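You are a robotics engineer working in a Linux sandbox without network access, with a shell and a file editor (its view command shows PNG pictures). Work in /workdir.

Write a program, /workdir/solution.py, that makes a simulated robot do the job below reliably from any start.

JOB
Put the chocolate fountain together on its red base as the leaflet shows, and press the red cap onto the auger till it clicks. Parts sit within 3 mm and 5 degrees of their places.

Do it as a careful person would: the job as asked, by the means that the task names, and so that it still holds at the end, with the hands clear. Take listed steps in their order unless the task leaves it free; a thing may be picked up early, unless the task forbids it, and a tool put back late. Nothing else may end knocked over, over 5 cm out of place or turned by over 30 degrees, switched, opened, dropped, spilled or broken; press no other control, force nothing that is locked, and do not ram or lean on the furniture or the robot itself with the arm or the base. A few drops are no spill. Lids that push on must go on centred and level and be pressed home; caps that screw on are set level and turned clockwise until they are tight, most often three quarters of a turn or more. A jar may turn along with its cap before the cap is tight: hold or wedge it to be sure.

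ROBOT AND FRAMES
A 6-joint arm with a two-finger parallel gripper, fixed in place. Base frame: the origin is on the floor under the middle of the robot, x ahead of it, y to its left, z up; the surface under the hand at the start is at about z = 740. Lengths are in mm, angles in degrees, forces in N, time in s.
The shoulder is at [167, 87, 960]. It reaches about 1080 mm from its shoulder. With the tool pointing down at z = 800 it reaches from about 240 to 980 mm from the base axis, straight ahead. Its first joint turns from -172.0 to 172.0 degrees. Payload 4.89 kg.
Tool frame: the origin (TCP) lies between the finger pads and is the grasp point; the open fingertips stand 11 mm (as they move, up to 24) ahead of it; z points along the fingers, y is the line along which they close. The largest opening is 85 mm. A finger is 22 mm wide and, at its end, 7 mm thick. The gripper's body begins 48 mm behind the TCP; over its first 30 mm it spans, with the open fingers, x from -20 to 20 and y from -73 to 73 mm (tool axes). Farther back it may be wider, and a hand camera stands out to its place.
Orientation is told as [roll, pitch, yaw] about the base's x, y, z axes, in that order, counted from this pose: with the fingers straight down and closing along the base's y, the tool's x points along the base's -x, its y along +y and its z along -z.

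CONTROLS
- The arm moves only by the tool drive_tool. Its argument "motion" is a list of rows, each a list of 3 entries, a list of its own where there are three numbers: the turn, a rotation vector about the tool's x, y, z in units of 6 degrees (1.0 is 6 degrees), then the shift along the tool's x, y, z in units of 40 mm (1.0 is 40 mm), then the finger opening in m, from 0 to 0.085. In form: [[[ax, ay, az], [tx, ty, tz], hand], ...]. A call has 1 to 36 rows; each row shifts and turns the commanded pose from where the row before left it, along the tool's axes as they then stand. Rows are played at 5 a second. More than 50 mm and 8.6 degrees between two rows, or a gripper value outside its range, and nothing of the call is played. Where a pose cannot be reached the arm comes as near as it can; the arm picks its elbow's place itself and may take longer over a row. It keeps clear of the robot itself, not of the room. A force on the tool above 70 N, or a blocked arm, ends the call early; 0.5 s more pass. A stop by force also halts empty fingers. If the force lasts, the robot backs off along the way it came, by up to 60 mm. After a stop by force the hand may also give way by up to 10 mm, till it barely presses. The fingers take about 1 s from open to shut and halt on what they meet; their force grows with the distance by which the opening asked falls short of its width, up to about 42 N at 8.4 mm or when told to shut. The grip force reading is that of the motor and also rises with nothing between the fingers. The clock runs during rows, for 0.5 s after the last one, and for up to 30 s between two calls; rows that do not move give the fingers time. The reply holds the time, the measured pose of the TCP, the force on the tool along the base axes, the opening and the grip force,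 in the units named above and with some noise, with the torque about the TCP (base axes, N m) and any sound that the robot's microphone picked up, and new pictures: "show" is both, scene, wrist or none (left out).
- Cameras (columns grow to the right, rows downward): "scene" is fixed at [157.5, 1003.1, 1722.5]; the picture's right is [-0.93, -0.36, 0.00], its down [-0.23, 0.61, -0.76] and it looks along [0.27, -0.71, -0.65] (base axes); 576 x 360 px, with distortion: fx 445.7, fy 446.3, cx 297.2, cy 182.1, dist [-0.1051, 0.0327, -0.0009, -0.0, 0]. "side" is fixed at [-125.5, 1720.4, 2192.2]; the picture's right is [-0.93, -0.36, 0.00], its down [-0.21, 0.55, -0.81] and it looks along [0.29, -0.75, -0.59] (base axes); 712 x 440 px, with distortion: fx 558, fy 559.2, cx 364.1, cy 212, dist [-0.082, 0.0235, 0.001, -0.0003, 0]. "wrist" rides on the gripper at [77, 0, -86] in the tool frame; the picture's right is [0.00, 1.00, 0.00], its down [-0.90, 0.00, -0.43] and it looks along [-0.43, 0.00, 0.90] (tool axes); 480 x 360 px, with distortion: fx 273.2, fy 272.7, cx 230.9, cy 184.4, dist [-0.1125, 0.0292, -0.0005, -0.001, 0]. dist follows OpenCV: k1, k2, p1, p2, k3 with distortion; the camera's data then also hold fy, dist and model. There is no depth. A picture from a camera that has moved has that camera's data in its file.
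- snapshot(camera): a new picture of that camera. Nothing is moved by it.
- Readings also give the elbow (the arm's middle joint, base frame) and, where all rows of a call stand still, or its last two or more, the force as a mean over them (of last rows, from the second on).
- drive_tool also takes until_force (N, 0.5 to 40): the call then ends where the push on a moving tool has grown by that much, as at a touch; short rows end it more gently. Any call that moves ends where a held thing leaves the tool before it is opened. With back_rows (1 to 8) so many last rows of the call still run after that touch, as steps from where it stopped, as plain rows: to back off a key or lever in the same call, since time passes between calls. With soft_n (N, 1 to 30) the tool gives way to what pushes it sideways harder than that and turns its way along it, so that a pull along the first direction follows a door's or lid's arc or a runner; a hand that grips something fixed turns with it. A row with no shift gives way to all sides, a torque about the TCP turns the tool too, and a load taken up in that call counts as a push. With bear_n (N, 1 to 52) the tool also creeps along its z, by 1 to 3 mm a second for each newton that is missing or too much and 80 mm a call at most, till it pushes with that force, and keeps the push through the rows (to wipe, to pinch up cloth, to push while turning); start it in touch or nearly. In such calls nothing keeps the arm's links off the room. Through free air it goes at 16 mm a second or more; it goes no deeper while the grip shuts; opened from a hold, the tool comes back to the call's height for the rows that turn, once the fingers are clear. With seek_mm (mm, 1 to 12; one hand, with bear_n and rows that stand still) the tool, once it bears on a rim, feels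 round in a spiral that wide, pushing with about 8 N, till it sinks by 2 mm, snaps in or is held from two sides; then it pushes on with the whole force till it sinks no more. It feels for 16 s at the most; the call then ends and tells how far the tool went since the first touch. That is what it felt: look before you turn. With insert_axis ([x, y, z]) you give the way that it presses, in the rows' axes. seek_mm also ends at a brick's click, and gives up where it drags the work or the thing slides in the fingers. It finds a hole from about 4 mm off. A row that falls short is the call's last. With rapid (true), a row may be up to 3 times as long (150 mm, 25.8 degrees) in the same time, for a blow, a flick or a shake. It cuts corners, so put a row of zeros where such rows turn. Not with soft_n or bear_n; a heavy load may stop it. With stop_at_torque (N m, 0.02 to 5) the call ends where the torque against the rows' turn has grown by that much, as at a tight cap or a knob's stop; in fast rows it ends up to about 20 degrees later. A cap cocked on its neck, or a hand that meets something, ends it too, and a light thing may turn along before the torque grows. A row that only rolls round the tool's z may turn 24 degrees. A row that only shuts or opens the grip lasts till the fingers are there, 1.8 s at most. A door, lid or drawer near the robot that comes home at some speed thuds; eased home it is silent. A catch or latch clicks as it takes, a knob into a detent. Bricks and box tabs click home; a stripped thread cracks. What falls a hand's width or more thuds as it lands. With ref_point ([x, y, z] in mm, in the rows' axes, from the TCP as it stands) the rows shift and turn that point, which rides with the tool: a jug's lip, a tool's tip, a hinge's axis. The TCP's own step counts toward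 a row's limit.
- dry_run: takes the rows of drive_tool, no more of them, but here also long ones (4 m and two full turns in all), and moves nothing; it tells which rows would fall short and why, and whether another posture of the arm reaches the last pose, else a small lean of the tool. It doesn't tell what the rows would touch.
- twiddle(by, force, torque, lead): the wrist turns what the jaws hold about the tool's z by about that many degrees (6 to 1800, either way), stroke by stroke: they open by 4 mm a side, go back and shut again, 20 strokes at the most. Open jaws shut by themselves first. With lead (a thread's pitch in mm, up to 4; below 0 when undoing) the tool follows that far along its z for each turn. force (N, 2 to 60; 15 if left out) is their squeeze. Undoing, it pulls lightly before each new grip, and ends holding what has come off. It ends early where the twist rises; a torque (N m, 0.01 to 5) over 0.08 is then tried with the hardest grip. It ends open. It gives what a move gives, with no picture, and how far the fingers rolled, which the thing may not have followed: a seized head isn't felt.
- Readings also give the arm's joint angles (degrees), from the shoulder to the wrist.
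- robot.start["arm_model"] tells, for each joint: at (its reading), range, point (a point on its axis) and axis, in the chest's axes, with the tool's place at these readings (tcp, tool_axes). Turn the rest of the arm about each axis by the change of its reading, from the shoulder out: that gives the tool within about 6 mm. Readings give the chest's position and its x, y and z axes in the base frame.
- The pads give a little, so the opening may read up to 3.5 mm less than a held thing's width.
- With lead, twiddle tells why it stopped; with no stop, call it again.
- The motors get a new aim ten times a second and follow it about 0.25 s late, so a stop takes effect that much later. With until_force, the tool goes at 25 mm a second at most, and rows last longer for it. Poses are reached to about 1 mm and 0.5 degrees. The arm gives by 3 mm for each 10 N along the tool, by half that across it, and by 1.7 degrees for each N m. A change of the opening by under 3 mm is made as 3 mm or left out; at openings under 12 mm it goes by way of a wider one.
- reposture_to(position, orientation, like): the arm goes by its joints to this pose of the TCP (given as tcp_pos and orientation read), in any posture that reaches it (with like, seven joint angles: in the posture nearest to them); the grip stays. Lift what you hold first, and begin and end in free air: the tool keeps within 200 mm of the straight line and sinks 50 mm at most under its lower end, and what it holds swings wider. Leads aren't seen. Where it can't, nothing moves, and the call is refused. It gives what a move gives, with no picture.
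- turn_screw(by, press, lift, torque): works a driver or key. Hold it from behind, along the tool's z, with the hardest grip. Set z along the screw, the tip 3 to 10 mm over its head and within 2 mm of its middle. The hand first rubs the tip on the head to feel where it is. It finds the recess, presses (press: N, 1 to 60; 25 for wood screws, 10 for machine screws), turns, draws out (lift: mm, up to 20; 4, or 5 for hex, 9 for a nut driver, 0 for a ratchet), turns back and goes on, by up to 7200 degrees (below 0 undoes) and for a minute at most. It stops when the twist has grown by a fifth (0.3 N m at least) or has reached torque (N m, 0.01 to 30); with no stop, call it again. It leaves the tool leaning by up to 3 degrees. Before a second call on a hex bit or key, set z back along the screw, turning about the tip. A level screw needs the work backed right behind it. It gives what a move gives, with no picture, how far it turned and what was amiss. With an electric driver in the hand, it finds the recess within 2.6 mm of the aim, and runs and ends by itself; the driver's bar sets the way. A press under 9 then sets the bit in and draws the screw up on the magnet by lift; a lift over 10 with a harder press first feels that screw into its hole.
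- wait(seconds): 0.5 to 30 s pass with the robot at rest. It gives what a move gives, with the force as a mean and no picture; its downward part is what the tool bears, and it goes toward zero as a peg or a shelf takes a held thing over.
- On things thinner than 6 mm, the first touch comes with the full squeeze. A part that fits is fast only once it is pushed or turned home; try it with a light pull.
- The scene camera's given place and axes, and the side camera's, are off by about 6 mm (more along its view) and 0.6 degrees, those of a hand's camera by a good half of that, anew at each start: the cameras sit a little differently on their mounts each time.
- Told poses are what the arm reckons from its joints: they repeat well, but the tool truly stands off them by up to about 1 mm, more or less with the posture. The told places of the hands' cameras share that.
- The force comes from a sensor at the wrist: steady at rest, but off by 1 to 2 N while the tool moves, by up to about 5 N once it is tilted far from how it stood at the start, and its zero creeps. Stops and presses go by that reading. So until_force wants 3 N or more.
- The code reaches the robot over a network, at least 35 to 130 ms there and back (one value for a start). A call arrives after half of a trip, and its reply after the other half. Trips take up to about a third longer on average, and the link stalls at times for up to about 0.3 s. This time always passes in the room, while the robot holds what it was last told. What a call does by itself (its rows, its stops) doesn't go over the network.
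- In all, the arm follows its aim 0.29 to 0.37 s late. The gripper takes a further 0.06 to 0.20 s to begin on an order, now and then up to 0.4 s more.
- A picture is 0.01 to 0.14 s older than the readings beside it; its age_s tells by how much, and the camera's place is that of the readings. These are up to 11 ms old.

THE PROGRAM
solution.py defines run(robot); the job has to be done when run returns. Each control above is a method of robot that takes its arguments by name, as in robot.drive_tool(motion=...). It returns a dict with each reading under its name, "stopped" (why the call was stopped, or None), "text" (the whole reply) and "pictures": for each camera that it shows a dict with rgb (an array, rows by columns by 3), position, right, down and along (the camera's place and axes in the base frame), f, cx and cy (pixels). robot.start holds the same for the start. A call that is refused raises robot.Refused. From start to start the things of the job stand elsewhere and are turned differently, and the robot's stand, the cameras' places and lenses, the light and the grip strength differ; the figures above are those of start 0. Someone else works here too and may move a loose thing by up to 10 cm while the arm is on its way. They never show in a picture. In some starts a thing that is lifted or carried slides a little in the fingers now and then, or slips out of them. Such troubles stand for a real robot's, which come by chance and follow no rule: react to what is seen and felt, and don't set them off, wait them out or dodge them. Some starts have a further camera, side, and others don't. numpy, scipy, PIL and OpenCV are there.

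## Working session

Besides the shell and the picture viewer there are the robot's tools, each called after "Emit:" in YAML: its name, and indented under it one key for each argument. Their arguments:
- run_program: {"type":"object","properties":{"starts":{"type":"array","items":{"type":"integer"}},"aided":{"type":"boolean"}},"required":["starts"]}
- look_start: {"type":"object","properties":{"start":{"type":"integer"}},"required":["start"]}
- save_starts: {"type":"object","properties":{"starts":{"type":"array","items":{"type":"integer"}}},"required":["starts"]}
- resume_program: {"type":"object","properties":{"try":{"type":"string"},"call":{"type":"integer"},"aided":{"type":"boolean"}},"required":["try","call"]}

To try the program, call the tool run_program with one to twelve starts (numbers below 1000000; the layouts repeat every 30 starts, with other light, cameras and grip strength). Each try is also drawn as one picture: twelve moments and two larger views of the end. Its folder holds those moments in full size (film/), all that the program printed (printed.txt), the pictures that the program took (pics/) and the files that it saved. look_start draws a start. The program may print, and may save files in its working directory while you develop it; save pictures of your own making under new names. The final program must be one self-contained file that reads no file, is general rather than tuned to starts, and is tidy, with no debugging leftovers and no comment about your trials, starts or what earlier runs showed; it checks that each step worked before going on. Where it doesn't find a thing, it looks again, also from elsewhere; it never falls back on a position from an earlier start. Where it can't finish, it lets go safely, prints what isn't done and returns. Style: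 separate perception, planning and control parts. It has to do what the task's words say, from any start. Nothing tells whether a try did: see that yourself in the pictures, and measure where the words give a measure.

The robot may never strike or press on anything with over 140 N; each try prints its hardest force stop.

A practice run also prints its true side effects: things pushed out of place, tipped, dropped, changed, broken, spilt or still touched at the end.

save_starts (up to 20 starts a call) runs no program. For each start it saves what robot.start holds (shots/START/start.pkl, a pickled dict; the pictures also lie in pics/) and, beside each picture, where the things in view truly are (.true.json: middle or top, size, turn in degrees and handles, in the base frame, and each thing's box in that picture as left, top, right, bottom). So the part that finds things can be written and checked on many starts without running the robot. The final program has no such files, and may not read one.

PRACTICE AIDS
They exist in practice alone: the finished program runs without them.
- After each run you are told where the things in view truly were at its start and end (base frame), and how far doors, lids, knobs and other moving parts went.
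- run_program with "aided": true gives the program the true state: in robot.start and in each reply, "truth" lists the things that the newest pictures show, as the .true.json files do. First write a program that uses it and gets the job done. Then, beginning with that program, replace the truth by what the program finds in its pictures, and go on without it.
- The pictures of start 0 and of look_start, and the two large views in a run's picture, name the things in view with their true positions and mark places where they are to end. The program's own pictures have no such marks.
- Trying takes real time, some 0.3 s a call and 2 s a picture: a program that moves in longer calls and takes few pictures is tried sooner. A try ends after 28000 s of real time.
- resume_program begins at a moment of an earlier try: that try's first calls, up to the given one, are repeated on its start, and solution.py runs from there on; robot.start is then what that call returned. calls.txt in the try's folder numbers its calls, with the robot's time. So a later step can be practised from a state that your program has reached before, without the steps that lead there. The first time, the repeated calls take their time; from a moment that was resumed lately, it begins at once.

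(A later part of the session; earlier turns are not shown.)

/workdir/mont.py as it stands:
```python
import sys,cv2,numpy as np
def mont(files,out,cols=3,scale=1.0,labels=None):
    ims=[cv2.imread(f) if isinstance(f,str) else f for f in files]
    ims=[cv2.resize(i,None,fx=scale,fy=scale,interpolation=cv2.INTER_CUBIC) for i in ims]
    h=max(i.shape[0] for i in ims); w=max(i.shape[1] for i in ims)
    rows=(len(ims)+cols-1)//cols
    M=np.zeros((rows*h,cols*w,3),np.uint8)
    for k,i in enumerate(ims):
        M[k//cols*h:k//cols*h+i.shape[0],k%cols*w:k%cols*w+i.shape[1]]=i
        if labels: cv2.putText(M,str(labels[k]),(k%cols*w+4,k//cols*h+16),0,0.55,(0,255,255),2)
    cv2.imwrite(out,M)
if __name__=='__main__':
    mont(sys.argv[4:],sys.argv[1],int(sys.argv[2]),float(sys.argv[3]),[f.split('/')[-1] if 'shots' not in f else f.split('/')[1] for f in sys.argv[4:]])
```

```bash
cd /workdir && cat src/30_planning.py
```

```text
# ======================================================================================
# Planning
# ======================================================================================

APPROACH = 55.0                 # length of the straight way into a grip and out of it
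TAKING_ROOM = 14.0              # by how much the fingers open wider than the part to take it
LEAVING_ROOM = 8.0              # and to leave it
FIRM_INSET = 22.0               # how far inside the board's edge the middle of the base has to stand
NUDGE = 45.0                    # the farthest that the base is moved to get there
ROW_TURN = 8.0                  # the most that one row turns the tool
SIGHT = turn(-14 * Y)           # its z is a line of sight, in the tool frame, that passes clear of the fingers


def subdivided(path, stride):
    """The path with poses put in, no more than stride apart."""
    poses = [path[0]]
    for start, end in zip(path, path[1:]):
        travel, rotation = origin_of(end) - origin_of(start), rotation_of(inverse(start) @ end)
        count = int(np.ceil(max(np.linalg.norm(travel) / stride, np.linalg.norm(rotation) / ROW_TURN) - 1e-3))
        poses += [shift(travel * k / count) @ start @ turn(rotation * k / count) for k in range(1, count + 1)]
    return poses


def backed_off(tool, distance=APPROACH):
    return tool @ shift(-distance * Z)


class Kinematics:
    """The arm's joint angles for a tool pose, elbow up and wrist as at the start."""

    def __init__(self, start):
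        model = start["arm_model"]
        point, axis = np.array(model["point"]), np.array(model["axis"])
        self.foot = start["chest position"] + point[0]
        self.limits = np.delete(model["range"], 2, axis=0) + np.array([(5, -5), (5, -5), (14, -8),
                                                                      (90, -20), (190, -10), (6, -6)])
        self.upper, self.fore = (np.linalg.norm(np.cross(point[b] - point[a], axis[1])) for a, b in ((1, 3), (3, 4)))
        self.side = (point[5] - point[0]) @ axis[1]
        self.link = (point[5] - point[6]) @ axis[5]
        self.hand = (model["tcp"] - point[5]) @ axis[6]

    def solve(self, tool):
        """The joint angles and the middles of the wrist's housings, or None if the pose is out of reach."""
        across, along = tool[:3, 0], axis_of(tool)
        wrist = origin_of(tool) - self.hand * along - self.foot
        pan = azimuth_of(wrist) - np.degrees(np.arcsin(min(self.side / np.hypot(*wrist[:2]), 1)))
        ahead, aside = heading(pan), heading(pan + 90)
        link = unit(np.cross(aside, along))
        end = wrist + self.link * link
        out, up = end @ ahead, end[2]
        bend = np.arccos(np.clip((out ** 2 + up ** 2 - self.upper ** 2 - self.fore ** 2)
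                                 / (2 * self.upper * self.fore), -1, 1))
        lean = np.arctan2(out, up) - np.arctan2(self.fore * np.sin(bend), self.upper + self.fore * np.cos(bend))
        joints = np.degrees([np.radians(pan), lean, bend, lean + bend + np.arctan2(-link[2], -link @ ahead),
                             np.arccos(np.clip(along @ aside, -1, 1)),
                             np.arctan2(np.cross(link, across) @ along, link @ across)])
        if out < 150 or (joints < self.limits[:, 0]).any() or (joints > self.limits[:, 1]).any():
            return None
        return joints, self.foot + np.array([wrist, end, end - self.side * aside])

    def follows(self, path):
        """Whether the arm can go through the poses without a joint flipping over."""
        solutions = [self.solve(tool) for tool in path]
        return all(solutions) and np.abs(np.diff([joints for joints, _ in solutions], axis=0)).max(initial=0) < 60

    def strain(self, tool):
        """A measure of how awkward the arm's posture is."""
        _, _, bend, _, swing, roll = self.solve(tool)[0]
        return (roll / 120) ** 2 + ((swing - 90) / 60) ** 2 + (max(45 - bend, 0) / 25) ** 2


@dataclass(frozen=True, eq=False)
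class Grip:
    """A way to hold a part: its body in the tool frame, and how wide it is between the pads."""

    part: Part
    load: Body
    width: float
    cost: float


def side_grips(part):
    """Grips across the part's axis, with the tool along that axis or slanted to it."""
    for (rank, (lowest, width)), slant in product(enumerate(part.holds), (0, 25, 35, 45, 55, 65, 75, 90)):
        cosine, sine = np.cos(np.radians(slant)), np.sin(np.radians(slant))
        for depth, side in product((11, 7, 3), (1, -1)) if slant else [(11, 1)]:
            height = lowest + depth * cosine + FINGER_HALF_WIDTH * sine
            pose = shift(Z * (fingertip(width) - depth)) @ turn((180 - side * slant) * Y) @ shift(-height * Z)
            yield Grip(part, Body(part.shape, pose), width, rank / 2 + slant / 25 + (11 - depth) / 12 + (side < 0) / 4)


def end_grips(part):
    """Grips by the two ends, for a short part that lies where its sides can't be reached."""
    width = part.shape.height
    for offset, depth in product((0, 4, -4, 8, -8), (7, 3)):
        pose = shift((offset, 0, fingertip(width) - depth)) @ turn(90 * X) @ shift(-part.shape.middle)
        for flip in (0, 180):
            yield Grip(part, Body(part.shape, turn(flip * Z) @ pose), width, 1 + abs(offset) / 6 + (7 - depth) / 6)


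@dataclass(frozen=True, eq=False)
class Move:
    """A tool pose at which a part is taken or left, the pose in free air from which the hand
    comes, and the one to which it goes on."""

    grip: Grip
    before: np.ndarray
    tool: np.ndarray
    after: np.ndarray
    cost: float


class Planner:
    """Chooses viewpoints, grips and routes that the arm reaches and that keep clear of the scene."""

    def __init__(self, start, scene, mount):
        self.kinematics, self.scene, self.mount = Kinematics(start), scene, mount

    def clearance(self, tool, opening, things, load=None):
        """The least distance (up to 50) of the hand, the wrist and the load from the things."""
        boxes = np.concatenate([finger_boxes(opening), HAND_BOXES])
        housings, to_tool, least = self.kinematics.solve(tool)[1], inverse(tool), 50.0
        for thing in things:
            if np.linalg.norm(thing.middle - housings, axis=1).min() < thing.extent + HOUSING_RADIUS + least:
                least = min(least, np.linalg.norm(thing.skin[:, None] - housings, axis=2).min() - HOUSING_RADIUS)
            points = mapped(to_tool, thing.skin)
            near = points[(np.abs(points - (20, 0, -85)) < np.array([85, 75, 115]) + least).all(1)][:, None]
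            gaps = np.maximum(np.maximum(boxes[:, 0] - near, near - boxes[:, 1]), 0)
            least = np.sqrt((gaps ** 2).sum(2).min(initial=max(least, 0) ** 2))
            if load:
                near = points[np.linalg.norm(points - load.middle, axis=1) < load.extent + least]
                least = load.shape.distance(mapped(inverse(load.pose), near)).min(initial=least)
        return least

    def headroom(self, tool, opening, load=None):
        """The least height of the hand, the wrist and the load over the board or the table."""
        boxes = np.concatenate([finger_boxes(opening), HAND_BOXES])
        corners = [np.where(upper, boxes[:, 1], boxes[:, 0]) for upper in product((False, True), repeat=3)]
        points = np.concatenate([mapped(tool, np.concatenate(corners + ([load.skin] if load else []))),
                                 self.kinematics.solve(tool)[1] - HOUSING_RADIUS * Z])
        return (points[:, 2] - self.scene.ground(points)).min() - self.scene.clutter

    def leeway(self, tool, opening, things, load=None):
        return min(self.clearance(tool, opening, things, load), self.headroom(tool, opening, load))

    def route(self, start, goal, opening, things, load=None):
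        """A clear path from start to goal, as low as may be, or None."""
        ends = [self.leeway(tool, opening, things, load) if self.kinematics.solve(tool) else 0 for tool in (start, goal)]
        rotation = rotation_of(inverse(start) @ goal)
        turns = [rotation, rotation - 360 * unit(rotation)][:1 + int(np.linalg.norm(rotation) > 10)]
        rises, draws = (None, 0, 40, 80, 130, 190, 260), (0, 0.12, 0.25)
        for (growth, ample), rise, draw, rotation in product(((0.15, 30), (0, 30), (0, 8)), rises, draws, turns):
            above = [origin_of(tool) * (1 - draw, 1 - draw, 1) for tool in (start, goal)]
            if rise is not None:
                above = [np.array([x, y, max(start[2, 3], goal[2, 3]) + rise]) for x, y, _ in above]
            between = [frame((start @ turn(share * rotation))[:3, :3], above[0] + share * (above[1] - above[0]))
                       for share in (0, 1 / 3, 2 / 3, 1)]
            path = [start, *between, goal]
            poses = subdivided(path, 20.0)[1:]
            if self.kinematics.follows(poses) and all(
                    self.leeway(tool, opening, things, load) >= min(ample, *(
                        0.8 * end + growth * np.linalg.norm(origin_of(tool - pose)) for end, pose in zip(ends, (start, goal))))
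                    for tool in poses):
                return path[1:]
        return None

    def viewpoints(self, target, way, distance, things, spin=0):
        """Tool poses from which the camera sees the target from about that way and that far, best first."""
        options = []
        swings = [(0, 0), *product((10, 20, 32), range(0, 360, 45))]
        for (swing, azimuth), scale, twist in product(swings, (1, 1.25, 0.85), (0, 40, -40, 90, -90)):
            options.append((swing / 10 + abs(scale - 1) * 5 + abs(twist) / 80, swing, azimuth, scale, twist))
        for _, swing, azimuth, scale, twist in sorted(options):
            towards = axis_of(aligned(np.eye(4), way) @ leaning(azimuth, swing))
            tool = aligned(turn((azimuth_of(target) + spin + twist) * Z) @ TOOL_DOWN, -towards) @ inverse(SIGHT)
            eye = target + towards * distance * scale
            tool = shift(eye - mapped(tool, origin_of(self.mount.pose))) @ tool
            if self.kinematics.solve(tool) and self.leeway(tool, FULL_OPENING, things) > 25:
                yield tool

    def vantage_points(self, view, hover, load):
        """Tool poses about hover, those first from which most of the fountain shows past the load."""
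        def showing(tool):
            return sum(len(view.seen_from(tool).trace(body, 5.0, [load.moved(tool)])[0]) for body in self.scene.stack)

        offsets = ((0, 0, -110), (-110, 0, -70), (-40, 150, -110), (-40, -150, -110))
        return sorted((hover @ shift(offset) for offset in offsets), key=showing, reverse=True)

    def best_move(self, grip, body, course, room, limit):
        """The cheapest move at the body, if any costs less than limit; course(tool) gives its free-air poses."""
        square = shift(origin_of(body.pose)) @ turn(azimuth_of(body.axis) * Z) @ turn(angle_between(body.axis, Z) * Y)
        moves = []
        for spin in range(0, 360, 15):
            tool = square @ turn(spin * Z) @ inverse(grip.load.pose)
            before, after = course(tool)
            if tool[2, 2] < 0.1 and self.kinematics.follows([before, tool, after]):
                moves.append(Move(grip, before, tool, after, max(map(self.kinematics.strain, (before, tool, after)))))
        best, things, opening = None, self.scene.things(grip.part), grip.width + room
        for move in sorted(moves, key=lambda move: move.cost):
            if move.cost >= limit:
                break
            gap = min(self.headroom(move.tool, grip.width), self.headroom(move.tool, opening))
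            if gap < 1 or self.clearance(move.tool, opening, [body]) < 1:
                continue
            cost = move.cost + 2 / gap
            for tool in [move.tool, *subdivided([move.before, move.tool, move.after], 25.0)]:
                if cost < limit:
                    gap = self.clearance(tool, opening, things)
                    cost = max(cost, move.cost + 10 / gap) if gap > 1.5 else np.inf
            if cost < limit:
                best, limit = replace(move, cost=cost), cost
        return best

    def taking(self, grip, lift, limit=np.inf):
        body = self.scene.parts[grip.part]
        return self.best_move(grip, body, lambda tool: (backed_off(tool), shift(lift) @ tool), TAKING_ROOM, limit)

    def leaving(self, grip, goal, rise, limit=np.inf):
        return self.best_move(grip, goal, lambda tool: (shift(rise) @ tool, backed_off(tool)), LEAVING_ROOM, limit)

    def transfer(self, grips, lift, goal, rise):
        """The best move that takes a part such that it can then be left at goal, or None."""
        best, limit = None, np.inf
        for grip in sorted(grips, key=lambda grip: grip.cost):
            take = grip.cost < limit and self.taking(grip, lift, limit - grip.cost)
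            leave = take and self.leaving(grip, goal, rise, limit - grip.cost - take.cost)
            if leave:
                best, limit = take, grip.cost + take.cost + leave.cost
        return best

    def free_spots(self, part):
        """Places on the board, the roomiest first."""
        spots = mapped(self.scene.board.pose, lattice((80, 300, 0), 20.0) + BOARD_THICKNESS * Z)
        others = np.concatenate([thing.skin[::5] for thing in self.scene.things(part)])
        room = np.linalg.norm((spots[:, None] - others)[..., :2], axis=2).min(1)
        way = np.linalg.norm(spots - self.scene.parts[part].middle, axis=1)
        return spots[np.argsort(way / 10 - np.minimum(room, 120))]

    def firm_place(self):
        """A level place for the base, near by and away from the board's edge; None if it stands so already."""
        def footing(points):
            inset = self.scene.inset(points)
            return np.maximum(inset, FIRM_INSET - BASE_SHAPE.radius - inset)

        base = self.scene.parts[BASE]
        foot = origin_of(base.pose)
        if footing(foot) > FIRM_INSET and angle_between(base.axis, Z) < 2:
            return None
        spots = base.middle + lattice((NUDGE, NUDGE, 0), 2.0)
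        spots[:, 2] = self.scene.ground(spots)
        others = np.concatenate([thing.skin[::3] for thing in self.scene.things(BASE)])
        room = np.linalg.norm((spots[:, None] - others)[..., :2], axis=2).min(1) - BASIN_SHAPE.radius
        way = np.linalg.norm((spots - base.middle)[:, :2], axis=1)
        merit = np.minimum(footing(spots), 2 * FIRM_INSET) + 3 * np.minimum(room, 10) - way / 10
        return replace(base, pose=aligned(base.pose, Z, spots[np.where(way <= NUDGE, merit, -np.inf).argmax()]))
```

```bash
cd /workdir && cat src/40_control.py src/50_job.py
```

```text
# ======================================================================================
# Control
# ======================================================================================

FAST, SLOW, GUARDED, CREEP = 44.0, 10.0, 4.0, 2.0    # mm a row
TOUCH = 5.0                                          # the push at which a guarded move stops
MAX_ROWS = 36


class Arm:
    """Drives the tool along paths and keeps track of the commanded pose."""

    def __init__(self, robot):
        self.robot, self.reading = robot, robot.start
        self.aim, self.opening, self.clicked = self.tool, FULL_OPENING, False
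        picture = robot.start["pictures"]["wrist"]
        axes = Rotation.from_matrix(np.array([picture[name] for name in ("right", "down", "along")]).T).as_matrix()
        self.mount = Mount(inverse(self.tool) @ frame(axes, picture["position"]))

    @property
    def tool(self):
        axes = Rotation.from_euler("xyz", self.reading["orientation"], degrees=True).as_matrix()
        return frame(axes, self.reading["tcp_pos"]) @ TOOL_DOWN

    @property
    def width(self):
        return self.reading["grip_width"]

    def drive(self, path=(), stride=FAST, rest=0, show="none", **options):
        """Follow the path, then stand still for some rows; tells whether it went without a stop."""
        poses = subdivided([self.aim, *path], stride)
        poses += [poses[-1]] * rest
        while len(poses) > 1:
            part, poses = poses[:MAX_ROWS + 1], poses[MAX_ROWS:]
            steps = [inverse(start) @ end for start, end in zip(part, part[1:])]
            rows = [[(rotation_of(step) / 6).tolist(), (origin_of(step) / 40).tolist(), self.opening / 1000]
                    for step in steps]
            self.reading = self.robot.drive_tool(motion=rows, show=show if len(poses) <= 1 else "none", **options)
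            self.clicked |= any(sound in str(self.reading.get("heard")) for sound in ("snap", "click"))
            self.settle(part)
            if self.reading["stopped"]:
                return False
        return True

    def settle(self, poses):
        """Work out where the commanded pose has come to lie on the poses just played."""
        tool, self.aim = self.tool, poses[-1]
        if self.reading["stopped"]:
            self.aim = min(subdivided(poses, 0.2), key=lambda pose: np.linalg.norm(origin_of(pose - tool)))
        off = inverse(self.aim) @ tool
        if np.linalg.norm(origin_of(off)) > 1.2 or np.linalg.norm(rotation_of(off)) > 0.5:
            self.aim = tool

    def touch(self, goal, stride=CREEP, force=TOUCH):
        """Go straight towards goal; tells whether something was met."""
        return not self.drive([goal], stride, until_force=force)

    def feel(self, way):
        """Feel round for the hole that the held part has missed, pushing along way."""
        self.drive(rest=4, bear_n=9, seek_mm=4, insert_axis=(way @ self.aim[:3, :3]).tolist())
        self.drive([shift(-6 * way) @ self.aim], GUARDED)

    def set_fingers(self, opening):
        self.opening = min(opening, FULL_OPENING)
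        self.drive(rest=3)

    def look(self, path=()):
        """Follow the path and take a picture at its end; None if the arm was stopped."""
        if self.drive(path, rest=3, show="wrist"):
            return View(self.reading["pictures"]["wrist"], self.tool, self.width, self.mount)
        return None

# ======================================================================================
# The job
# ======================================================================================

ATTEMPTS = 5
HOVER = 12.0                    # how far over the point of entry a part is lined up
LIFT = 40.0
HOME = 2.0                      # the gap over its place at which a part is down
WORK_AREAS = ((700, 100), (620, -200), (620, 380), (480, 100))
SEARCH_ORDER = (BASIN, LARGE_TIER, MIDDLE_TIER, SMALL_TIER, CROWN, AUGER, CAP, TOWER)
CALIBRATION_LOOKS = ((180, 30, 0), (110, 25, 70), (30, 12, 135), (0, 0, 0), (250, 28, -70), (200, 10, -135))


def log(*a):
    pass


class Setback(Exception):
    """A step has not worked, and may be tried again."""


class Job:
    def __init__(self, robot):
        self.arm, self.scene = Arm(robot), Scene()
        self.planner = Planner(robot.start, self.scene, self.arm.mount)
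        self.grip, self.stack_in_doubt = None, False

    # ---- Getting about and looking ----

    @property
    def obstacles(self):
        return self.scene.things(self.grip.part) if self.grip else self.scene.things()

    def route_to(self, tool, opening=None):
        load, width = (self.grip.load, self.grip.width) if self.grip else (None, opening or self.arm.opening)
        return self.planner.route(self.arm.aim, tool, width, self.obstacles, load)

    def look_from(self, path):
        if path is None:
            raise Setback("there is no clear way for the arm")
        view = self.arm.look(path)
        if view is None:
            raise Setback("the arm was stopped on its way")
        return view

    def look_at(self, target, way, distance, spin=0, body=None):
        """A picture of the target, from a place where no other thing hides the body."""
        if self.arm.opening < FULL_OPENING and self.planner.leeway(self.arm.aim, FULL_OPENING, self.obstacles) > 8:
            self.arm.opening = FULL_OPENING
        blockers = [thing for thing in self.obstacles if body and np.hypot(*(thing.middle - body.middle)[:2]) > 15]
        for tool in self.planner.viewpoints(target, way, distance, self.obstacles, spin):
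            eye = origin_of(tool @ self.arm.mount.pose)
            if body and any(thing.hides(body.point(body.shape.height)[None], eye)[0] for thing in blockers):
                continue
            path = self.route_to(tool)
            if path:
                return self.look_from(path)
        raise Setback("there is no place to look from")

    def overview(self, rows=(-70, 110), span=290):
        """Pictures that cover the board and the table round it."""
        views = []
        for count, ahead in enumerate(rows):
            for aside in (-span, 0, span)[::(-1) ** count]:
                target = mapped(self.scene.board.pose, np.array([ahead, aside, 0]))
                views.append(self.look_at(target, axis_of(leaning(180, 14)), 420))
        return views

    def close_views(self, body):
        home = -heading(azimuth_of(body.middle))
        if abs(body.axis[2]) < 0.3:
            ways = [Z + 0.7 * body.axis, Z - 0.7 * body.axis]
        else:
            middle = unit(Z + body.axis * np.sign(body.axis[2]) + 0.4 * home)
            ways = [middle + side * np.cross(Z, home) for side in (0.42, -0.42)]
        ways.sort(key=lambda way: -way @ (origin_of(self.arm.aim) - body.middle))
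        return [self.look_at(body.middle, unit(way), 150 + 1.2 * body.extent, body=body) for way in ways]

    # ---- Finding things ----

    def survey(self):
        scene, views = self.scene, []
        for x, y in WORK_AREAS:
            views.append(self.look_at(np.array([x, y, TABLE_Z]), axis_of(leaning(180, 20)), 560))
            if scene.find_board(views, (x, y)):
                break
        else:
            raise Setback("the board is not to be seen")
        views = self.overview()
        scene.find_board(views, scene.board.middle)
        scene.find_leaflet(views)
        if not self.search(BASE, views):
            raise Setback("the base is not to be seen")
        self.calibrate()
        scene.find_board(views, scene.board.middle)
        scene.find_leaflet(views)
        for part in SEARCH_ORDER:
            self.search(part, views)
        scene.clutter = 0.0

    def search(self, part, views, fallen=False):
        """Look for the part in pictures of the whole table; tells whether it is there."""
        self.scene.parts.pop(part, None)
        body = self.scene.search(part, views, self.scene.board.middle, (270, 540) if fallen else (200, 480), fallen)
        log('search', part.name, body and (body.middle, body.axis, round(float(body.support), 2)))
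        if body and body.support > 0.7 * SEEN:
            self.scene.parts[part] = body
        return part in self.scene.parts

    def calibrate(self):
        """Look at the base with the hand turned in many ways, and so learn how the camera sits."""
        base, views = self.scene.parts[BASE], []
        for azimuth, tilt, spin in CALIBRATION_LOOKS:
            way = axis_of(leaning(azimuth_of(base.middle) + azimuth, tilt))
            views.append(self.look_at(base.point(60), way, 270, spin))
        mount, others = self.arm.mount.pose, self.scene.things(BASE)
        rough = best_matches([base], views, lattice((9, 9, 9), 3.0), 3.0)
        base = fit(rough, views, others, reaches=(10, 8, 6, 4, 4, 3, 2, 2, 1.5, 1.5), calibrate=True)[0]
        supports = [support_in(view, base, others=others) for view in views]
        log('calibrated', origin_of(self.arm.mount.pose), base.middle, angle_between(base.axis, Z), np.array(supports))
        log('MOUNT', self.arm.mount.pose.tolist())
        if min(supports) < SEEN:
            self.arm.mount.pose = mount
            raise Setback("the base did not keep still for the calibration")
        self.scene.parts[BASE] = base
        self.scene.stand_upright()

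    def find(self, part, around):
        """Look for a part that is not where it was: first round about that place, then all over the table."""
        scene = self.scene
        scene.parts.pop(part, None)
        scene.clutter = part.shape.height
        spot = np.array([*around[:2], BOARD_Z])
        views = [self.look_at(spot, axis_of(leaning(azimuth_of(spot) + way, 20)), 380) for way in (120, 240)]
        body = scene.search(part, views, spot, (TILE, TILE), fallen=True)
        log('near search', body and (body.middle, body.axis, body.support))
        if part is not BASE and np.hypot(*(scene.stack[0].middle - spot)[:2]) < TILE:
            on_top = pin_down(scene.place_of(part), views, scene.things())
            log('on top', on_top.middle, on_top.support)
            body = on_top if body is None or on_top.support > body.support else body
        if body and body.support > 1.3 * SEEN:
            scene.parts[part] = body
        else:
            self.search(part, self.overview(), fallen=True)
        scene.clutter = 0.0

    def inspect(self, part):
        """Measure the part from close by, and look for it if it is not where it was; gives the views."""
        scene = self.scene
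        for attempt in range(3):
            if attempt:
                self.find(part, scene.parts.get(part, scene.board).middle)
            guess = scene.parts.get(part)
            if guess and guess.support:
                views, others = self.close_views(guess), scene.things(part)
                body = pin_down(guess, views, others)
                supports = [support_in(view, body, others=others) for view in views]
                log('inspect', part.name, body.middle, body.axis, np.array(supports), 'moved', body.middle - guess.middle)
                if min(supports) > SEEN:
                    scene.parts[part] = body
                    return views
        raise Setback(f"the {part.name} is not to be found")

    def find_stack(self):
        """Find the fountain anew."""
        scene = self.scene
        if scene.built == [BASE]:
            self.level_base()
        elif not (scene.follow_stack(self.overview(), [], reach=110)
                  and scene.follow_stack(self.close_views(scene.stack[-1]), [], reach=6)):
            raise Setback("the fountain is not to be found")
        self.stack_in_doubt = False

    # ---- Handling ----

    @property
    def holding(self):
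        return abs(self.arm.width - self.grip.width) < 4

    @property
    def held(self):
        return self.grip.load.moved(self.arm.tool)

    def take(self, move, views):
        """Grip a part and lift it."""
        arm, scene, grip = self.arm, self.scene, move.grip
        planned, others = scene.parts[grip.part], scene.things(grip.part)
        path = self.route_to(move.before, max(arm.opening, grip.width + TAKING_ROOM))
        arm.opening = grip.width + TAKING_ROOM
        view = self.look_from(path)
        body = fit([planned], [*views, view], others)[0]
        support = support_in(view, body, others=others)
        log('pre-grasp', support, body.middle - planned.middle, 'slant', grip.load.axis, move.cost)
        if support < 0.8 * SEEN:
            scene.parts[grip.part] = replace(planned, support=0.0)
            raise Setback(f"the {grip.part.name} has moved")
        scene.parts[grip.part] = body
        tool = shift(body.middle - planned.middle) @ move.tool
        arm.touch(tool, GUARDED)
        if np.linalg.norm(origin_of(arm.tool - tool)) < 3:
            arm.set_fingers(0)
        if arm.opening or abs(arm.width - grip.width) > 3:
            arm.set_fingers(grip.width + TAKING_ROOM)
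            arm.drive([move.before], SLOW)
            raise Setback(f"the fingers did not close on the {grip.part.name}")
        self.grip = replace(grip, load=centred(body.moved(inverse(arm.tool)), grip.load))
        if not arm.drive([shift(origin_of(move.after - move.tool)) @ arm.aim], SLOW):
            raise Setback(f"the {grip.part.name} did not come up")

    def check_load(self, view):
        if not self.holding:
            raise Setback(f"the {self.grip.part.name} has slipped out")
        load = held_body(view, self.grip.load, self.scene.stack if self.grip.part is not BASE else ())
        log('load', load.support, load.middle - self.grip.load.middle, angle_between(load.axis, self.grip.load.axis), 'used', revised(self.grip.load, load).middle - self.grip.load.middle)
        self.grip = replace(self.grip, load=revised(self.grip.load, load))

    def tool_for(self, goal):
        """The tool pose, turned the least from the present one, that puts the load at goal."""
        load = self.grip.load.pose
        return aligned(self.arm.aim @ load, goal.axis, origin_of(goal.pose)) @ inverse(load)

    def release(self, body):
        arm, grip = self.arm, self.grip
        arm.set_fingers(grip.width + LEAVING_ROOM)
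        self.scene.parts[grip.part], self.grip = replace(body, support=SEEN), None
        arm.drive([backed_off(arm.aim)], SLOW)

    def set_down(self, goal):
        """Lower the load, which hangs over goal, until it stands, and let go of it."""
        self.check_load(self.look_from([]))
        tool = self.tool_for(goal)
        if not self.arm.drive([shift(max(self.held.middle[2] - goal.middle[2], HOVER) * Z) @ tool], SLOW):
            raise Setback("the arm was stopped on its way")
        self.arm.touch(shift(-12 * Z) @ tool, GUARDED)
        self.release(replace(self.held, shape=self.grip.part.shape))

    def park(self):
        """Put the load back where it was taken, or on a free place of the board."""
        part = self.grip.part
        goals = [self.scene.resting(part, spot, False)[0] for spot in self.planner.free_spots(part)[:100:20]]
        if self.scene.misfit(part)[0] > BASIN_SHAPE.radius and self.scene.parts[part].axis[2] > 0.9:
            goals.insert(0, self.scene.parts[part])
        for goal in goals:
            move = self.planner.leaving(self.grip, goal, LIFT * Z)
            path = move and self.route_to(move.before)
            if path:
                self.look_from(path)
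                return self.set_down(goal)
        raise Setback(f"there is no place for the {part.name}")

    def confirm_stack(self, view, hover):
        """Check that the fountain is under the load, with a look from farther off if need be."""
        if self.scene.follow_stack([view], [self.held]):
            return
        for tool in self.planner.vantage_points(view, hover, self.grip.load):
            path = self.route_to(tool)
            if path:
                if self.scene.follow_stack([self.look_from(path)], [self.held], reach=6):
                    return
                break
        self.stack_in_doubt = True
        raise Setback("the fountain is not where it was")

    def line_up(self):
        """Bring the load over its place on the fountain."""
        part = self.grip.part
        for attempt in range(4):
            goal = self.scene.place_of(part)
            rise = goal.axis * (part.entry + HOVER)
            move = self.planner.leaving(self.grip, goal, rise)
            if move is None:
                raise Setback(f"the {part.name} can't be put on as it is held")
            view = self.look_from(self.route_to(move.before))
            self.check_load(view)
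            if attempt == 0:
                self.confirm_stack(view, move.before)
            hover = shift(rise) @ self.tool_for(self.scene.place_of(part))
            off = inverse(self.arm.aim) @ hover
            log('hover', move.cost, origin_of(off), rotation_of(off))
            if np.linalg.norm(origin_of(off)) < 8 and np.linalg.norm(rotation_of(off)) < 4:
                self.arm.drive([hover], SLOW)
                return
        raise Setback(f"the {part.name} keeps slipping")

    def lower(self):
        """Lower the load down the fountain's axis; tells whether it got to its place."""
        arm, part = self.arm, self.grip.part
        goal = self.scene.place_of(part)

        def gap():
            return (origin_of(self.held.pose) - origin_of(goal.pose)) @ goal.axis

        def push(force):
            arm.touch(shift(-(gap() + 4 + force / 2) * goal.axis) @ arm.aim, GUARDED, force)
            if not self.holding:
                raise Setback(f"the {self.grip.part.name} has slipped out")
            log('gap', gap())
            return gap()

        if push(TOUCH) < HOME or push(2 * TOUCH) < part.guided:
            return True
        self.check_load(self.look_from([]))
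        if gap() < part.guided:
            return True
        arm.feel(-goal.axis)
        return push(TOUCH) < part.guided

    def put_on(self):
        part = self.grip.part
        for _ in range(3):
            self.line_up()
            hover = self.arm.aim
            if self.lower():
                self.release(self.scene.place_of(part))
                return
            self.arm.drive([hover], SLOW)
        raise Setback(f"the {part.name} does not go on")

    def recover(self):
        """Get the hand free after a setback."""
        self.arm.drive(rest=3)
        if self.grip and self.holding:
            self.park() if self.grip.part is not BASE else self.set_down(self.scene.parts[BASE])
        elif self.grip:
            log('DROPPED at', self.held.middle)
            self.scene.parts[self.grip.part], self.grip = replace(self.held, support=0.0), None
            self.arm.set_fingers(FULL_OPENING)

    def persist(self, step, *arguments):
        """Do a step, and try it again after a setback."""
        for _ in range(ATTEMPTS):
            try:
                if self.grip or _:
                    self.recover()
                if self.stack_in_doubt:
                    self.find_stack()
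                return step(*arguments)
            except Setback as setback:
                log('SETBACK', setback)
                last = setback
        raise last

    # ---- The steps ----

    def level_base(self):
        """Stand the base firmly on the board, if it is perched on the edge."""
        views = self.inspect(BASE)
        self.scene.stand_upright()
        goal = self.planner.firm_place()
        if goal is None:
            return
        log('LEVEL', origin_of(goal.pose), self.scene.inset(origin_of(self.scene.parts[BASE].pose)), self.scene.inset(origin_of(goal.pose)))
        move = self.planner.taking(next(side_grips(BASE)), HOVER * Z)
        if move is None:
            raise Setback("the base is out of the fingers' reach")
        self.take(move, views)
        self.set_down(goal)
        self.inspect(BASE)
        self.scene.stand_upright()

    def install(self, part):
        """Put the part on, until the pictures show it in its place."""
        scene = self.scene
        for _ in range(4):
            views = self.inspect(part)
            on_top = scene.misfit(part)[0] < 15
            if on_top:
                scene.follow_stack(views, [scene.parts[part]], reach=9)
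                log('misfit', part.name, np.array(scene.misfit(part)))
            goal = scene.place_of(part)
            if scene.is_seated(part):
                scene.add_to_stack(part)
                return
            rise = goal.axis * (part.entry + HOVER)
            lift = rise - scene.misfit(part)[1] * goal.axis if on_top else LIFT * Z
            move = self.planner.transfer(side_grips(part), lift, goal, rise)
            if move:
                self.take(move, views)
                self.arm.clicked = False
                self.put_on()
            else:
                self.lay_out(part, views)
        raise Setback(f"the {part.name} does not stay on")

    def lay_out(self, part, views):
        """Move a part that can't be put on from where it lies to a free place on the board."""
        grips = [*side_grips(part), *(end_grips(part) if part is CAP else ())]
        for spot in self.planner.free_spots(part)[:60:20]:
            goal = self.scene.resting(part, spot, False)[0]
            move = self.planner.transfer(grips, LIFT * Z, goal, LIFT * Z)
            if move:
                log('LAY OUT', spot)
                self.take(move, views)
                self.look_from(self.route_to(self.planner.leaving(move.grip, goal, LIFT * Z).before))
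                self.set_down(goal)
                return
        raise Setback(f"the {part.name} is out of the fingers' reach")

    def press_cap(self):
        """Press on the cap with the shut fingertips, harder and harder, until it clicks."""
        arm, cap = self.arm, self.scene.parts[CAP]
        if arm.clicked:
            return
        top = cap.point(CAP_SHAPE.height + fingertip(0))
        tool = aligned(turn(azimuth_of(top) * Z) @ TOOL_DOWN, -cap.axis, top)
        path = self.route_to(backed_off(tool, 30))
        arm.opening = 0
        self.look_from(path)
        if arm.touch(backed_off(tool, -8), CREEP):
            for force in (15, 25, 35, 44, 52):
                if not arm.clicked:
                    arm.drive(rest=8, bear_n=force)
        arm.drive([backed_off(tool, 60)], SLOW)
        if not arm.clicked:
            raise Setback("the cap has not clicked")

    def check_all(self):
        views = self.close_views(self.scene.parts[SMALL_TIER])
        log('final', self.scene.follow_stack(views, [], reach=6))

    def run(self):
        try:
            self.persist(self.survey)
            if self.planner.firm_place():
                self.persist(self.level_base)
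            for part in ORDER[1:]:
                self.persist(self.install, part)
            self.persist(self.press_cap)
            self.persist(self.check_all)
            print("done")
        except Setback as setback:
            print("not done:", setback)


def run(robot):
    Job(robot).run()
```

```bash
cd /workdir; cat dev/debug.py; cat dev/dropper.py; cat build.sh; cat dev/kit.py; cat dev/dropset.py
```

```text
import pickle, time
np.set_printoptions(precision=2, suppress=True, linewidth=200)
_n = [0, 0]
_TRUTH = {}
def log(*a):
    _n[1] += a[0] in ('SETBACK', 'near search')
    open('log.txt', 'a').write(' '.join(str(round(x, 2)) if isinstance(x, float) else str(x) for x in a) + '\n')
_STD = ('text','truth','pictures','t','tcp_pos','orientation','force','torque','grip_width','grasp_force','joint angles','elbow','chest position','chest axes','mean force','stopped')
class Spy:
    def __init__(self, robot): self.robot, self.start, self.Refused = robot, robot.start, robot.Refused
    def __getattr__(self, name):
        def call(**k):
            d = getattr(self.robot, name)(**k); _n[0] += 1
            ex = {a: b for a, b in d.items() if a not in _STD and not a.startswith('joints allow') and not a.startswith('stopped')}
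            opt = {a: b for a, b in k.items() if a not in ('motion', 'show')}
            log('   #%d' % _n[0], d.get('t'), len(k.get('motion', ())), opt or '', d.get('tcp_pos'), d.get('orientation'), 'F', d.get('force'), 'w', d.get('grip_width'), (d.get('stopped') or '')[:110], ex or '')
            for t in d.get('truth') or (): _TRUTH[t['name']] = t
            if d.get('pictures'):
                pickle.dump({a: b for a, b in d.items() if a != 'text'}, open('p%03d.pkl' % _n[0], 'wb'))
            if d.get('t', 0) > 720 or _n[1] > 6: raise SystemError('dev limit')
            return d
        return call

_run = run
def run(robot):
    import traceback
    t0 = time.process_time()
    try: _run(Spy(robot))
    except Exception: log(traceback.format_exc()); print(traceback.format_exc()[-400:])
    log('cpu', time.process_time() - t0)


def _drop_run(self):
    arm, scene = self.arm, self.scene
    rng = np.random.default_rng(int(abs(arm.robot.start['tcp_pos'][0] * 1000 + arm.robot.start['tcp_pos'][1] * 10)))
    self.persist(self.survey)
    if self.planner.firm_place():
        self.persist(self.level_base)
    k = int(rng.choice([2, 2, 2, 3, 3, 3, 4, 6]))
    log('K', k)
    for part in ORDER[1:k]:
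        self.persist(self.install, part)
    todo = list(ORDER[k:])
    for part in todo:
        try:
            _n[1] = 0
            views = self.inspect(part)
            goal = scene.place_of(part)
            rise = goal.axis * (part.entry + HOVER)
            move = self.planner.transfer(side_grips(part), LIFT * Z, goal, rise)
            if not move:
                log('SKIP', part.name); continue
            self.take(move, views)
            path = self.route_to(self.planner.leaving(self.grip, goal, rise).before)
            poses = subdivided([arm.aim, *path], FAST)
            n = int(rng.integers(3, 9)) if rng.random() < 0.5 else int(rng.integers(3, len(poses)))
            n = min(n, len(poses) - 1)
            poses = poses[:n + 1]
            poses[-1] = poses[-1] @ turn(rng.normal(size=3) * 2.0)
            poses = subdivided(poses, FAST + 1)
            steps = [inverse(a) @ b for a, b in zip(poses, poses[1:])][:34]
            rows = [[(rotation_of(s) / 6).tolist(), (origin_of(s) / 40).tolist(), 0.0] for s in steps]
            op = min(self.grip.width + 14, 85) / 1000
            rows[-1][2] = op
            rows += [[[0, 0, 0], [0, 0, 0], op]] * 2
            arm.reading = arm.robot.drive_tool(motion=rows, show='none')
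            arm.aim = arm.tool; arm.opening = op * 1000
            at = self.held.middle
            log('PROVOKED', part.name, n, at)
            self.grip = None
            old = scene.parts.pop(part)
            arm.set_fingers(FULL_OPENING)
            scene.clutter = part.shape.height
            spot = np.array([*at[:2], BOARD_Z])
            views = [self.look_at(spot, axis_of(leaning(azimuth_of(spot) + way, 20)), 380) for way in (120, 240)]
            views += self.overview()
            scene.clutter = 0.0
            log('DROPVIEWS', part.name, _TRUTH.get(_TN[part.name]))
            pickle.dump(dict(part=part.name, at=at, built=[p.name for p in scene.built], parts={p.name: b.pose for p, b in scene.parts.items()},
                             board=scene.board.pose, leaflet=scene.leaflet and scene.leaflet.pose, last=_n[0], old=old.pose), open('drop%03d.pkl' % _n[0], 'wb'))
            t = _TRUTH[_TN[part.name]]
            scene.parts[part] = Body(part.shape, shift(t['centre']) @ leaning(t['yaw'], t['tilt']) @ shift(-part.shape.middle))
        except Setback as e:
            log('SETBACK', e)
            self.recover()
_TN = {'base': 'fountain base', 'basin': 'fountain basin', 'auger': 'auger', 'tower': 'fountain tower', 'large tier': 'large tier', 'middle tier': 'middle tier', 'small tier': 'small tier', 'crown': 'fountain crown', 'cap': 'auger cap'}
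Job.run = _drop_run
#!/bin/sh
# build.sh [extra files]: concatenates src/*.py (and dev extras) into solution.py
cd /workdir && cat src/*.py "$@" > solution.py && python -m py_compile solution.py && rm -rf __pycache__
import sys,glob,pickle,os,time,json
sys.path.insert(0,'/workdir')
exec(''.join(open(f).read() for f in sorted(glob.glob('/workdir/src/*.py'))))
from mont import mont
np.set_printoptions(precision=2,suppress=True,linewidth=200)
MOUNT0=frame(Rotation.from_matrix(np.array([[0,1,0],[-0.9024,0,-0.4309],[-0.4309,0,0.9024]]).T).as_matrix(),(77,0,-86.6))
KEY=dict(base=BASE,basin=BASIN,au=AUGER,tw=TOWER,lt=LARGE_TIER,mt=MIDDLE_TIER,st=SMALL_TIER,cr=CROWN,cap=CAP)
TN=dict(base='fountain base',basin='fountain basin',au='auger',tw='fountain tower',lt='large tier',mt='middle tier',st='small tier',cr='fountain crown',cap='auger cap')
def load(f,mount,mode='tool'):
    d=pickle.load(open(f,'rb')); w=d['pic']
    cam=frame(Rotation.from_matrix(np.array([w['right'],w['down'],w['along']]).T).as_matrix(),w['position'])
    tool=frame(d['R'],d['p'])
    if mode=='cam': tool=cam@inverse(MOUNT0)
    if mode=='mix': tool=frame((cam@inverse(MOUNT0))[:3,:3],d['p'])
    return View(w,tool,d['w'],mount)
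def truth(s):
    T={}
    for f in glob.glob(f'/workdir/shots/{s%30}/pics/*.true.json'):
        for t in json.load(open(f))['things']: T[t['name']]=t
    if os.path.exists(f'/workdir/runs/008_start{s%30}/truth.pkl'): T.update(pickle.load(open(f'/workdir/runs/008_start{s%30}/truth.pkl','rb')))
    return T
def draw(view,bodies,S=3,crop=None,others=(),fingers=False,gam=0.8):
    im=cv2.resize((255*(view.rgb[:,:,::-1]/255)**gam).astype('u1'),None,fx=S,fy=S,interpolation=cv2.INTER_CUBIC)
    for b in bodies:
        P,u,n,sg=view.trace(b,3.0,[*others,*(o for o in bodies if o is not b)])
        if not len(u): continue
        m,c=view.layer(b.shape.tone).nearest_edge(u,n,sg,1.5)
        for p,mm,cc in zip(u,m,c):
            cv2.circle(im,tuple(np.round(((p+0.5)*S-0.5)).astype(int)),1 if S>2 else 0,(0,255,0) if abs(mm)<0.7 and cc>0.4 else (255,0,255),-1)
    if fingers:
        for box in finger_boxes(view.opening):
            c=view.lens(mapped(inverse(view.mount.pose),np.array(list(product(*box.T)))))
            cv2.polylines(im,[cv2.convexHull(np.round((c+.5)*S-.5).astype(np.int32))],True,(255,255,0))
    if crop:
        c=np.clip(view.project(bodies[0].middle),crop,np.array([480,360])-crop).astype(int); im=im[(c[1]-crop)*S:(c[1]+crop)*S,(c[0]-crop)*S:(c[0]+crop)*S]
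    return im.copy()
def rload(d,n,mount):
    r=pickle.load(open(f'/workdir/runs/{d}/p{n:03d}.pkl','rb'))
    tool=frame(Rotation.from_euler('xyz',r['orientation'],degrees=True).as_matrix(),r['tcp_pos'])@TOOL_DOWN
    v=View(r['pictures']['wrist'],tool,r['grip_width'],mount); v.truth={t['name']:t for t in r.get('truth') or ()}
    return v
def mount_of(d,o):
    v=pickle.load(open(f'/workdir/runs/{d}/p001.pkl','rb')); return Mount(frame(MOUNT0[:3,:3],o))
load_=load
import ast,re
def run_mount(d):
    for l in open(f'/workdir/runs/{d}/log.txt'):
        if l.startswith('MOUNT'): m=Mount(np.array(ast.literal_eval(l[6:])))
    return m
def looks(d,pat,k=2):
    """numbers of the k picture calls before each log line that matches"""
    out,last=[],[]
    for l in open(f'/workdir/runs/{d}/log.txt'):
        m=re.match(r'   #(\d+)',l)
        if m and os.path.exists(f'/workdir/runs/{d}/p{int(m[1]):03d}.pkl'): last.append(int(m[1]))
        elif re.search(pat,l): out.append((last[-k:],l.strip()))
    return out
def tbody(view,k):
    t=view.truth[TN[k]]; p=KEY[k]; return Body(p.shape,shift(t['centre'])@shift(-p.shape.middle))
exec(open('/workdir/dev/kit.py').read())
BYNAME={p.name:p for p in ORDER}; SHORT={p:k for k,p in KEY.items()}
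def dropset():
    out=[]
    for f in sorted(glob.glob('/workdir/runs/014_start*/drop*.pkl')):
        D=pickle.load(open(f,'rb')); d=f.split('/')[-2]; D['run']=d; D['part']=BYNAME[D['part']]
        D['pics']=sorted(n for n in (int(g[-7:-4]) for g in glob.glob(f'/workdir/runs/{d}/p[0-9][0-9][0-9].pkl')) if n<=D['last'])[-8:]
        out.append(D)
    return out
def dviews(D):
    m=run_mount(D['run']); V=[rload(D['run'],n,m) for n in D['pics']]
    T={}
    for v in V: T.update(v.truth)
    return V,T
def dscene(D):
    sc=Scene(); sc.board=Body(BOARD,D['board']); sc.leaflet=Body(LEAFLET,D['leaflet']) if D['leaflet'] is not None else None
    sc.built=[BYNAME[n] for n in D['built']]; sc.clutter=0
    sc.parts={BYNAME[n]:Body(BYNAME[n].shape.plain if BYNAME[n] in sc.built else BYNAME[n].shape,p,0.5) for n,p in D['parts'].items()}
    return sc
_DT={}
for f in glob.glob('/workdir/dev/droptruth?.pkl'): _DT.update(pickle.load(open(f,'rb')))
def tscene(D):
    """the scene with true poses; gives it without the dropped part, and that part's body"""
    sc=dscene(D)
    for n,(pose,s) in _DT[D['run'],D['last']].items(): sc.parts[BYNAME[n]]=Body(BYNAME[n].shape,pose,0.5)
    return sc,sc.parts.pop(D['part'])
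_ST=pickle.load(open('/workdir/shots/7/start.pkl','rb'))
def pscene(D):
    """scene as it would be in a real run: earlier parts on the stack"""
    sc,tb=tscene(D); p=D['part']; sc.built=[BASE]; sc.stand_upright()
    for q in ORDER[1:ORDER.index(p)]: sc.parts[q]=sc.place_of(q); sc.built.append(q)
    sc.parts[p]=tb
    st=pickle.load(open(f"/workdir/shots/{int(D['run'][9:])%30}/start.pkl",'rb'))
    return sc,Planner(st,sc,Mount(MOUNT0))
```

View /workdir/start0/pics/000_scene.png

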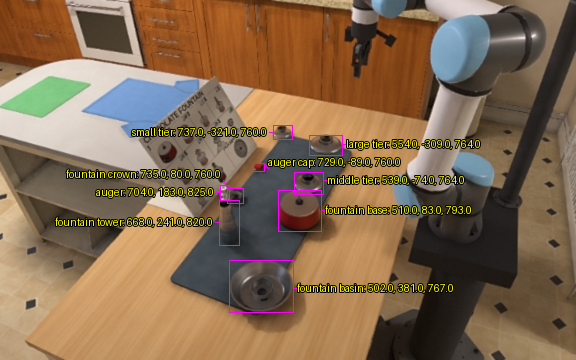

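```bash
cd /workdir && cat dev/seatset.py; cat dev/par.sh; cat dev/t_drop.py; ls dev runs | head -150 | tr '\n' ' '
```

```text
exec(open('/workdir/dev/kit.py').read())
NAME={p.name:k for k,p in KEY.items()}
def seatset(pattern='01[234]_start*'):
    """(run, key, views, scene) for the first inspection after each put-on"""
    out=[]
    for d in sorted(glob.glob('/workdir/runs/'+pattern)):
        d=d.split('/')[-1]; L=open(f'/workdir/runs/{d}/log.txt').read().split('\n'); last=[]; armed=False
        for l in L:
            m=re.match(r'   #(\d+)',l)
            if m and os.path.exists(f'/workdir/runs/{d}/p{int(m[1]):03d}.pkl'): last.append(int(m[1]))
            if l.startswith('gap'): armed=True
            if l.startswith('inspect') and armed:
                armed=False; out.append((d,NAME[l[8:l.index('[')].strip()],last[-2:]))
    return out
def seatscene(d,k,ns):
    m=run_mount(d); V=[rload(d,n,m) for n in ns]; T={}
    for v in V: T.update(v.truth)
    sc=Scene(); p=KEY[k]; c=np.array((T.get('fountain base') or T['fountain basin'])['centre'])
    sc.parts[BASE]=Body(BASE_SHAPE,shift((c[0],c[1],749.0)))
    for q in ORDER[1:ORDER.index(p)]: sc.parts[q]=sc.place_of(q); sc.built.append(q)
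    return sc,p,V,T
#!/bin/sh
# par.sh script args: runs halves 0 and 1 in parallel
export OMP_NUM_THREADS=1 OPENBLAS_NUM_THREADS=1; s=$1; shift
python $s 0 "$@" > /tmp/b0.txt 2>&1 & python $s 1 "$@" > /tmp/b1.txt 2>&1; wait; cat /tmp/b0.txt /tmp/b1.txt
exec(open('/workdir/dev/dropset.py').read())
kw={}; exec(sys.argv[2]) if len(sys.argv)>2 else 0
S=[D for D in dropset() if SHORT[D["part"]] in kw.get("only","au tw cr st mt lt cap").split() and (kw.get('all') or tscene(D)[1].axis[2]<0.985)][int(sys.argv[1])::2]
def log(*a): global LAST; LAST=a[2]
for D in S:
    V,T=dviews(D); p=D['part']; sc,tb=tscene(D); t0=time.time()
    sc.search(p,V); b=sc.parts.get(p)
    if b: b=pin_down(b,V,sc.things(p))
    ok=b and np.linalg.norm(b.middle-tb.middle)<5 and b.axis@tb.axis>0.97
    print(D['run'][9:],SHORT[p].ljust(3),'%3d'%angle_between(tb.axis,Z),'OK ' if ok else 'BAD',[(m,s,round(np.linalg.norm(c-tb.middle)),t) for m,s,c,t in LAST],'' if ok or not b else (b.middle-tb.middle,round(angle_between(b.axis,tb.axis))),'%.0fs'%(time.time()-t0),flush=True)
dev: cal7.pkl cals.pkl chk.py debug.py dropper.py dropset.py droptruth.py droptruth0.pkl droptruth1.pkl e1.py e2.py e3.py e4.py e5.py e6.py e7.py heldset.py kit.py lib0.py meas.py mounts.pkl par.sh plankit.py rect.py rm.py seatset.py sub.py t_bundle.py t_cal.py t_drop.py t_grasp.py t_held.py t_plan.py t_search.py t_shape.py t_survey.py  runs: 003_start2 004_start7 005_start7 006_start7 007_start7 008_start10 008_start14 008_start2 008_start23 008_start28 008_start3 008_start4 008_start7 009_start7 010_start7 011_start0 011_start1 011_start10 011_start11 011_start14 011_start2 011_start28 011_start3 011_start4 011_start5 011_start6 011_start9 012_start10 012_start11 012_start12 012_start13 012_start15 012_start19 012_start2 012_start22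 012_start23 012_start26 012_start7 012_start8 013_start0 013_start10 013_start11 013_start12 013_start16 013_start17 013_start19 013_start2 013_start22 013_start23 013_start7 013_start8 014_start198 014_start200 014_start201 014_start202 014_start203 014_start204 014_start205 014_start207 014_start208 014_start209 014_start211 014_start216 
```

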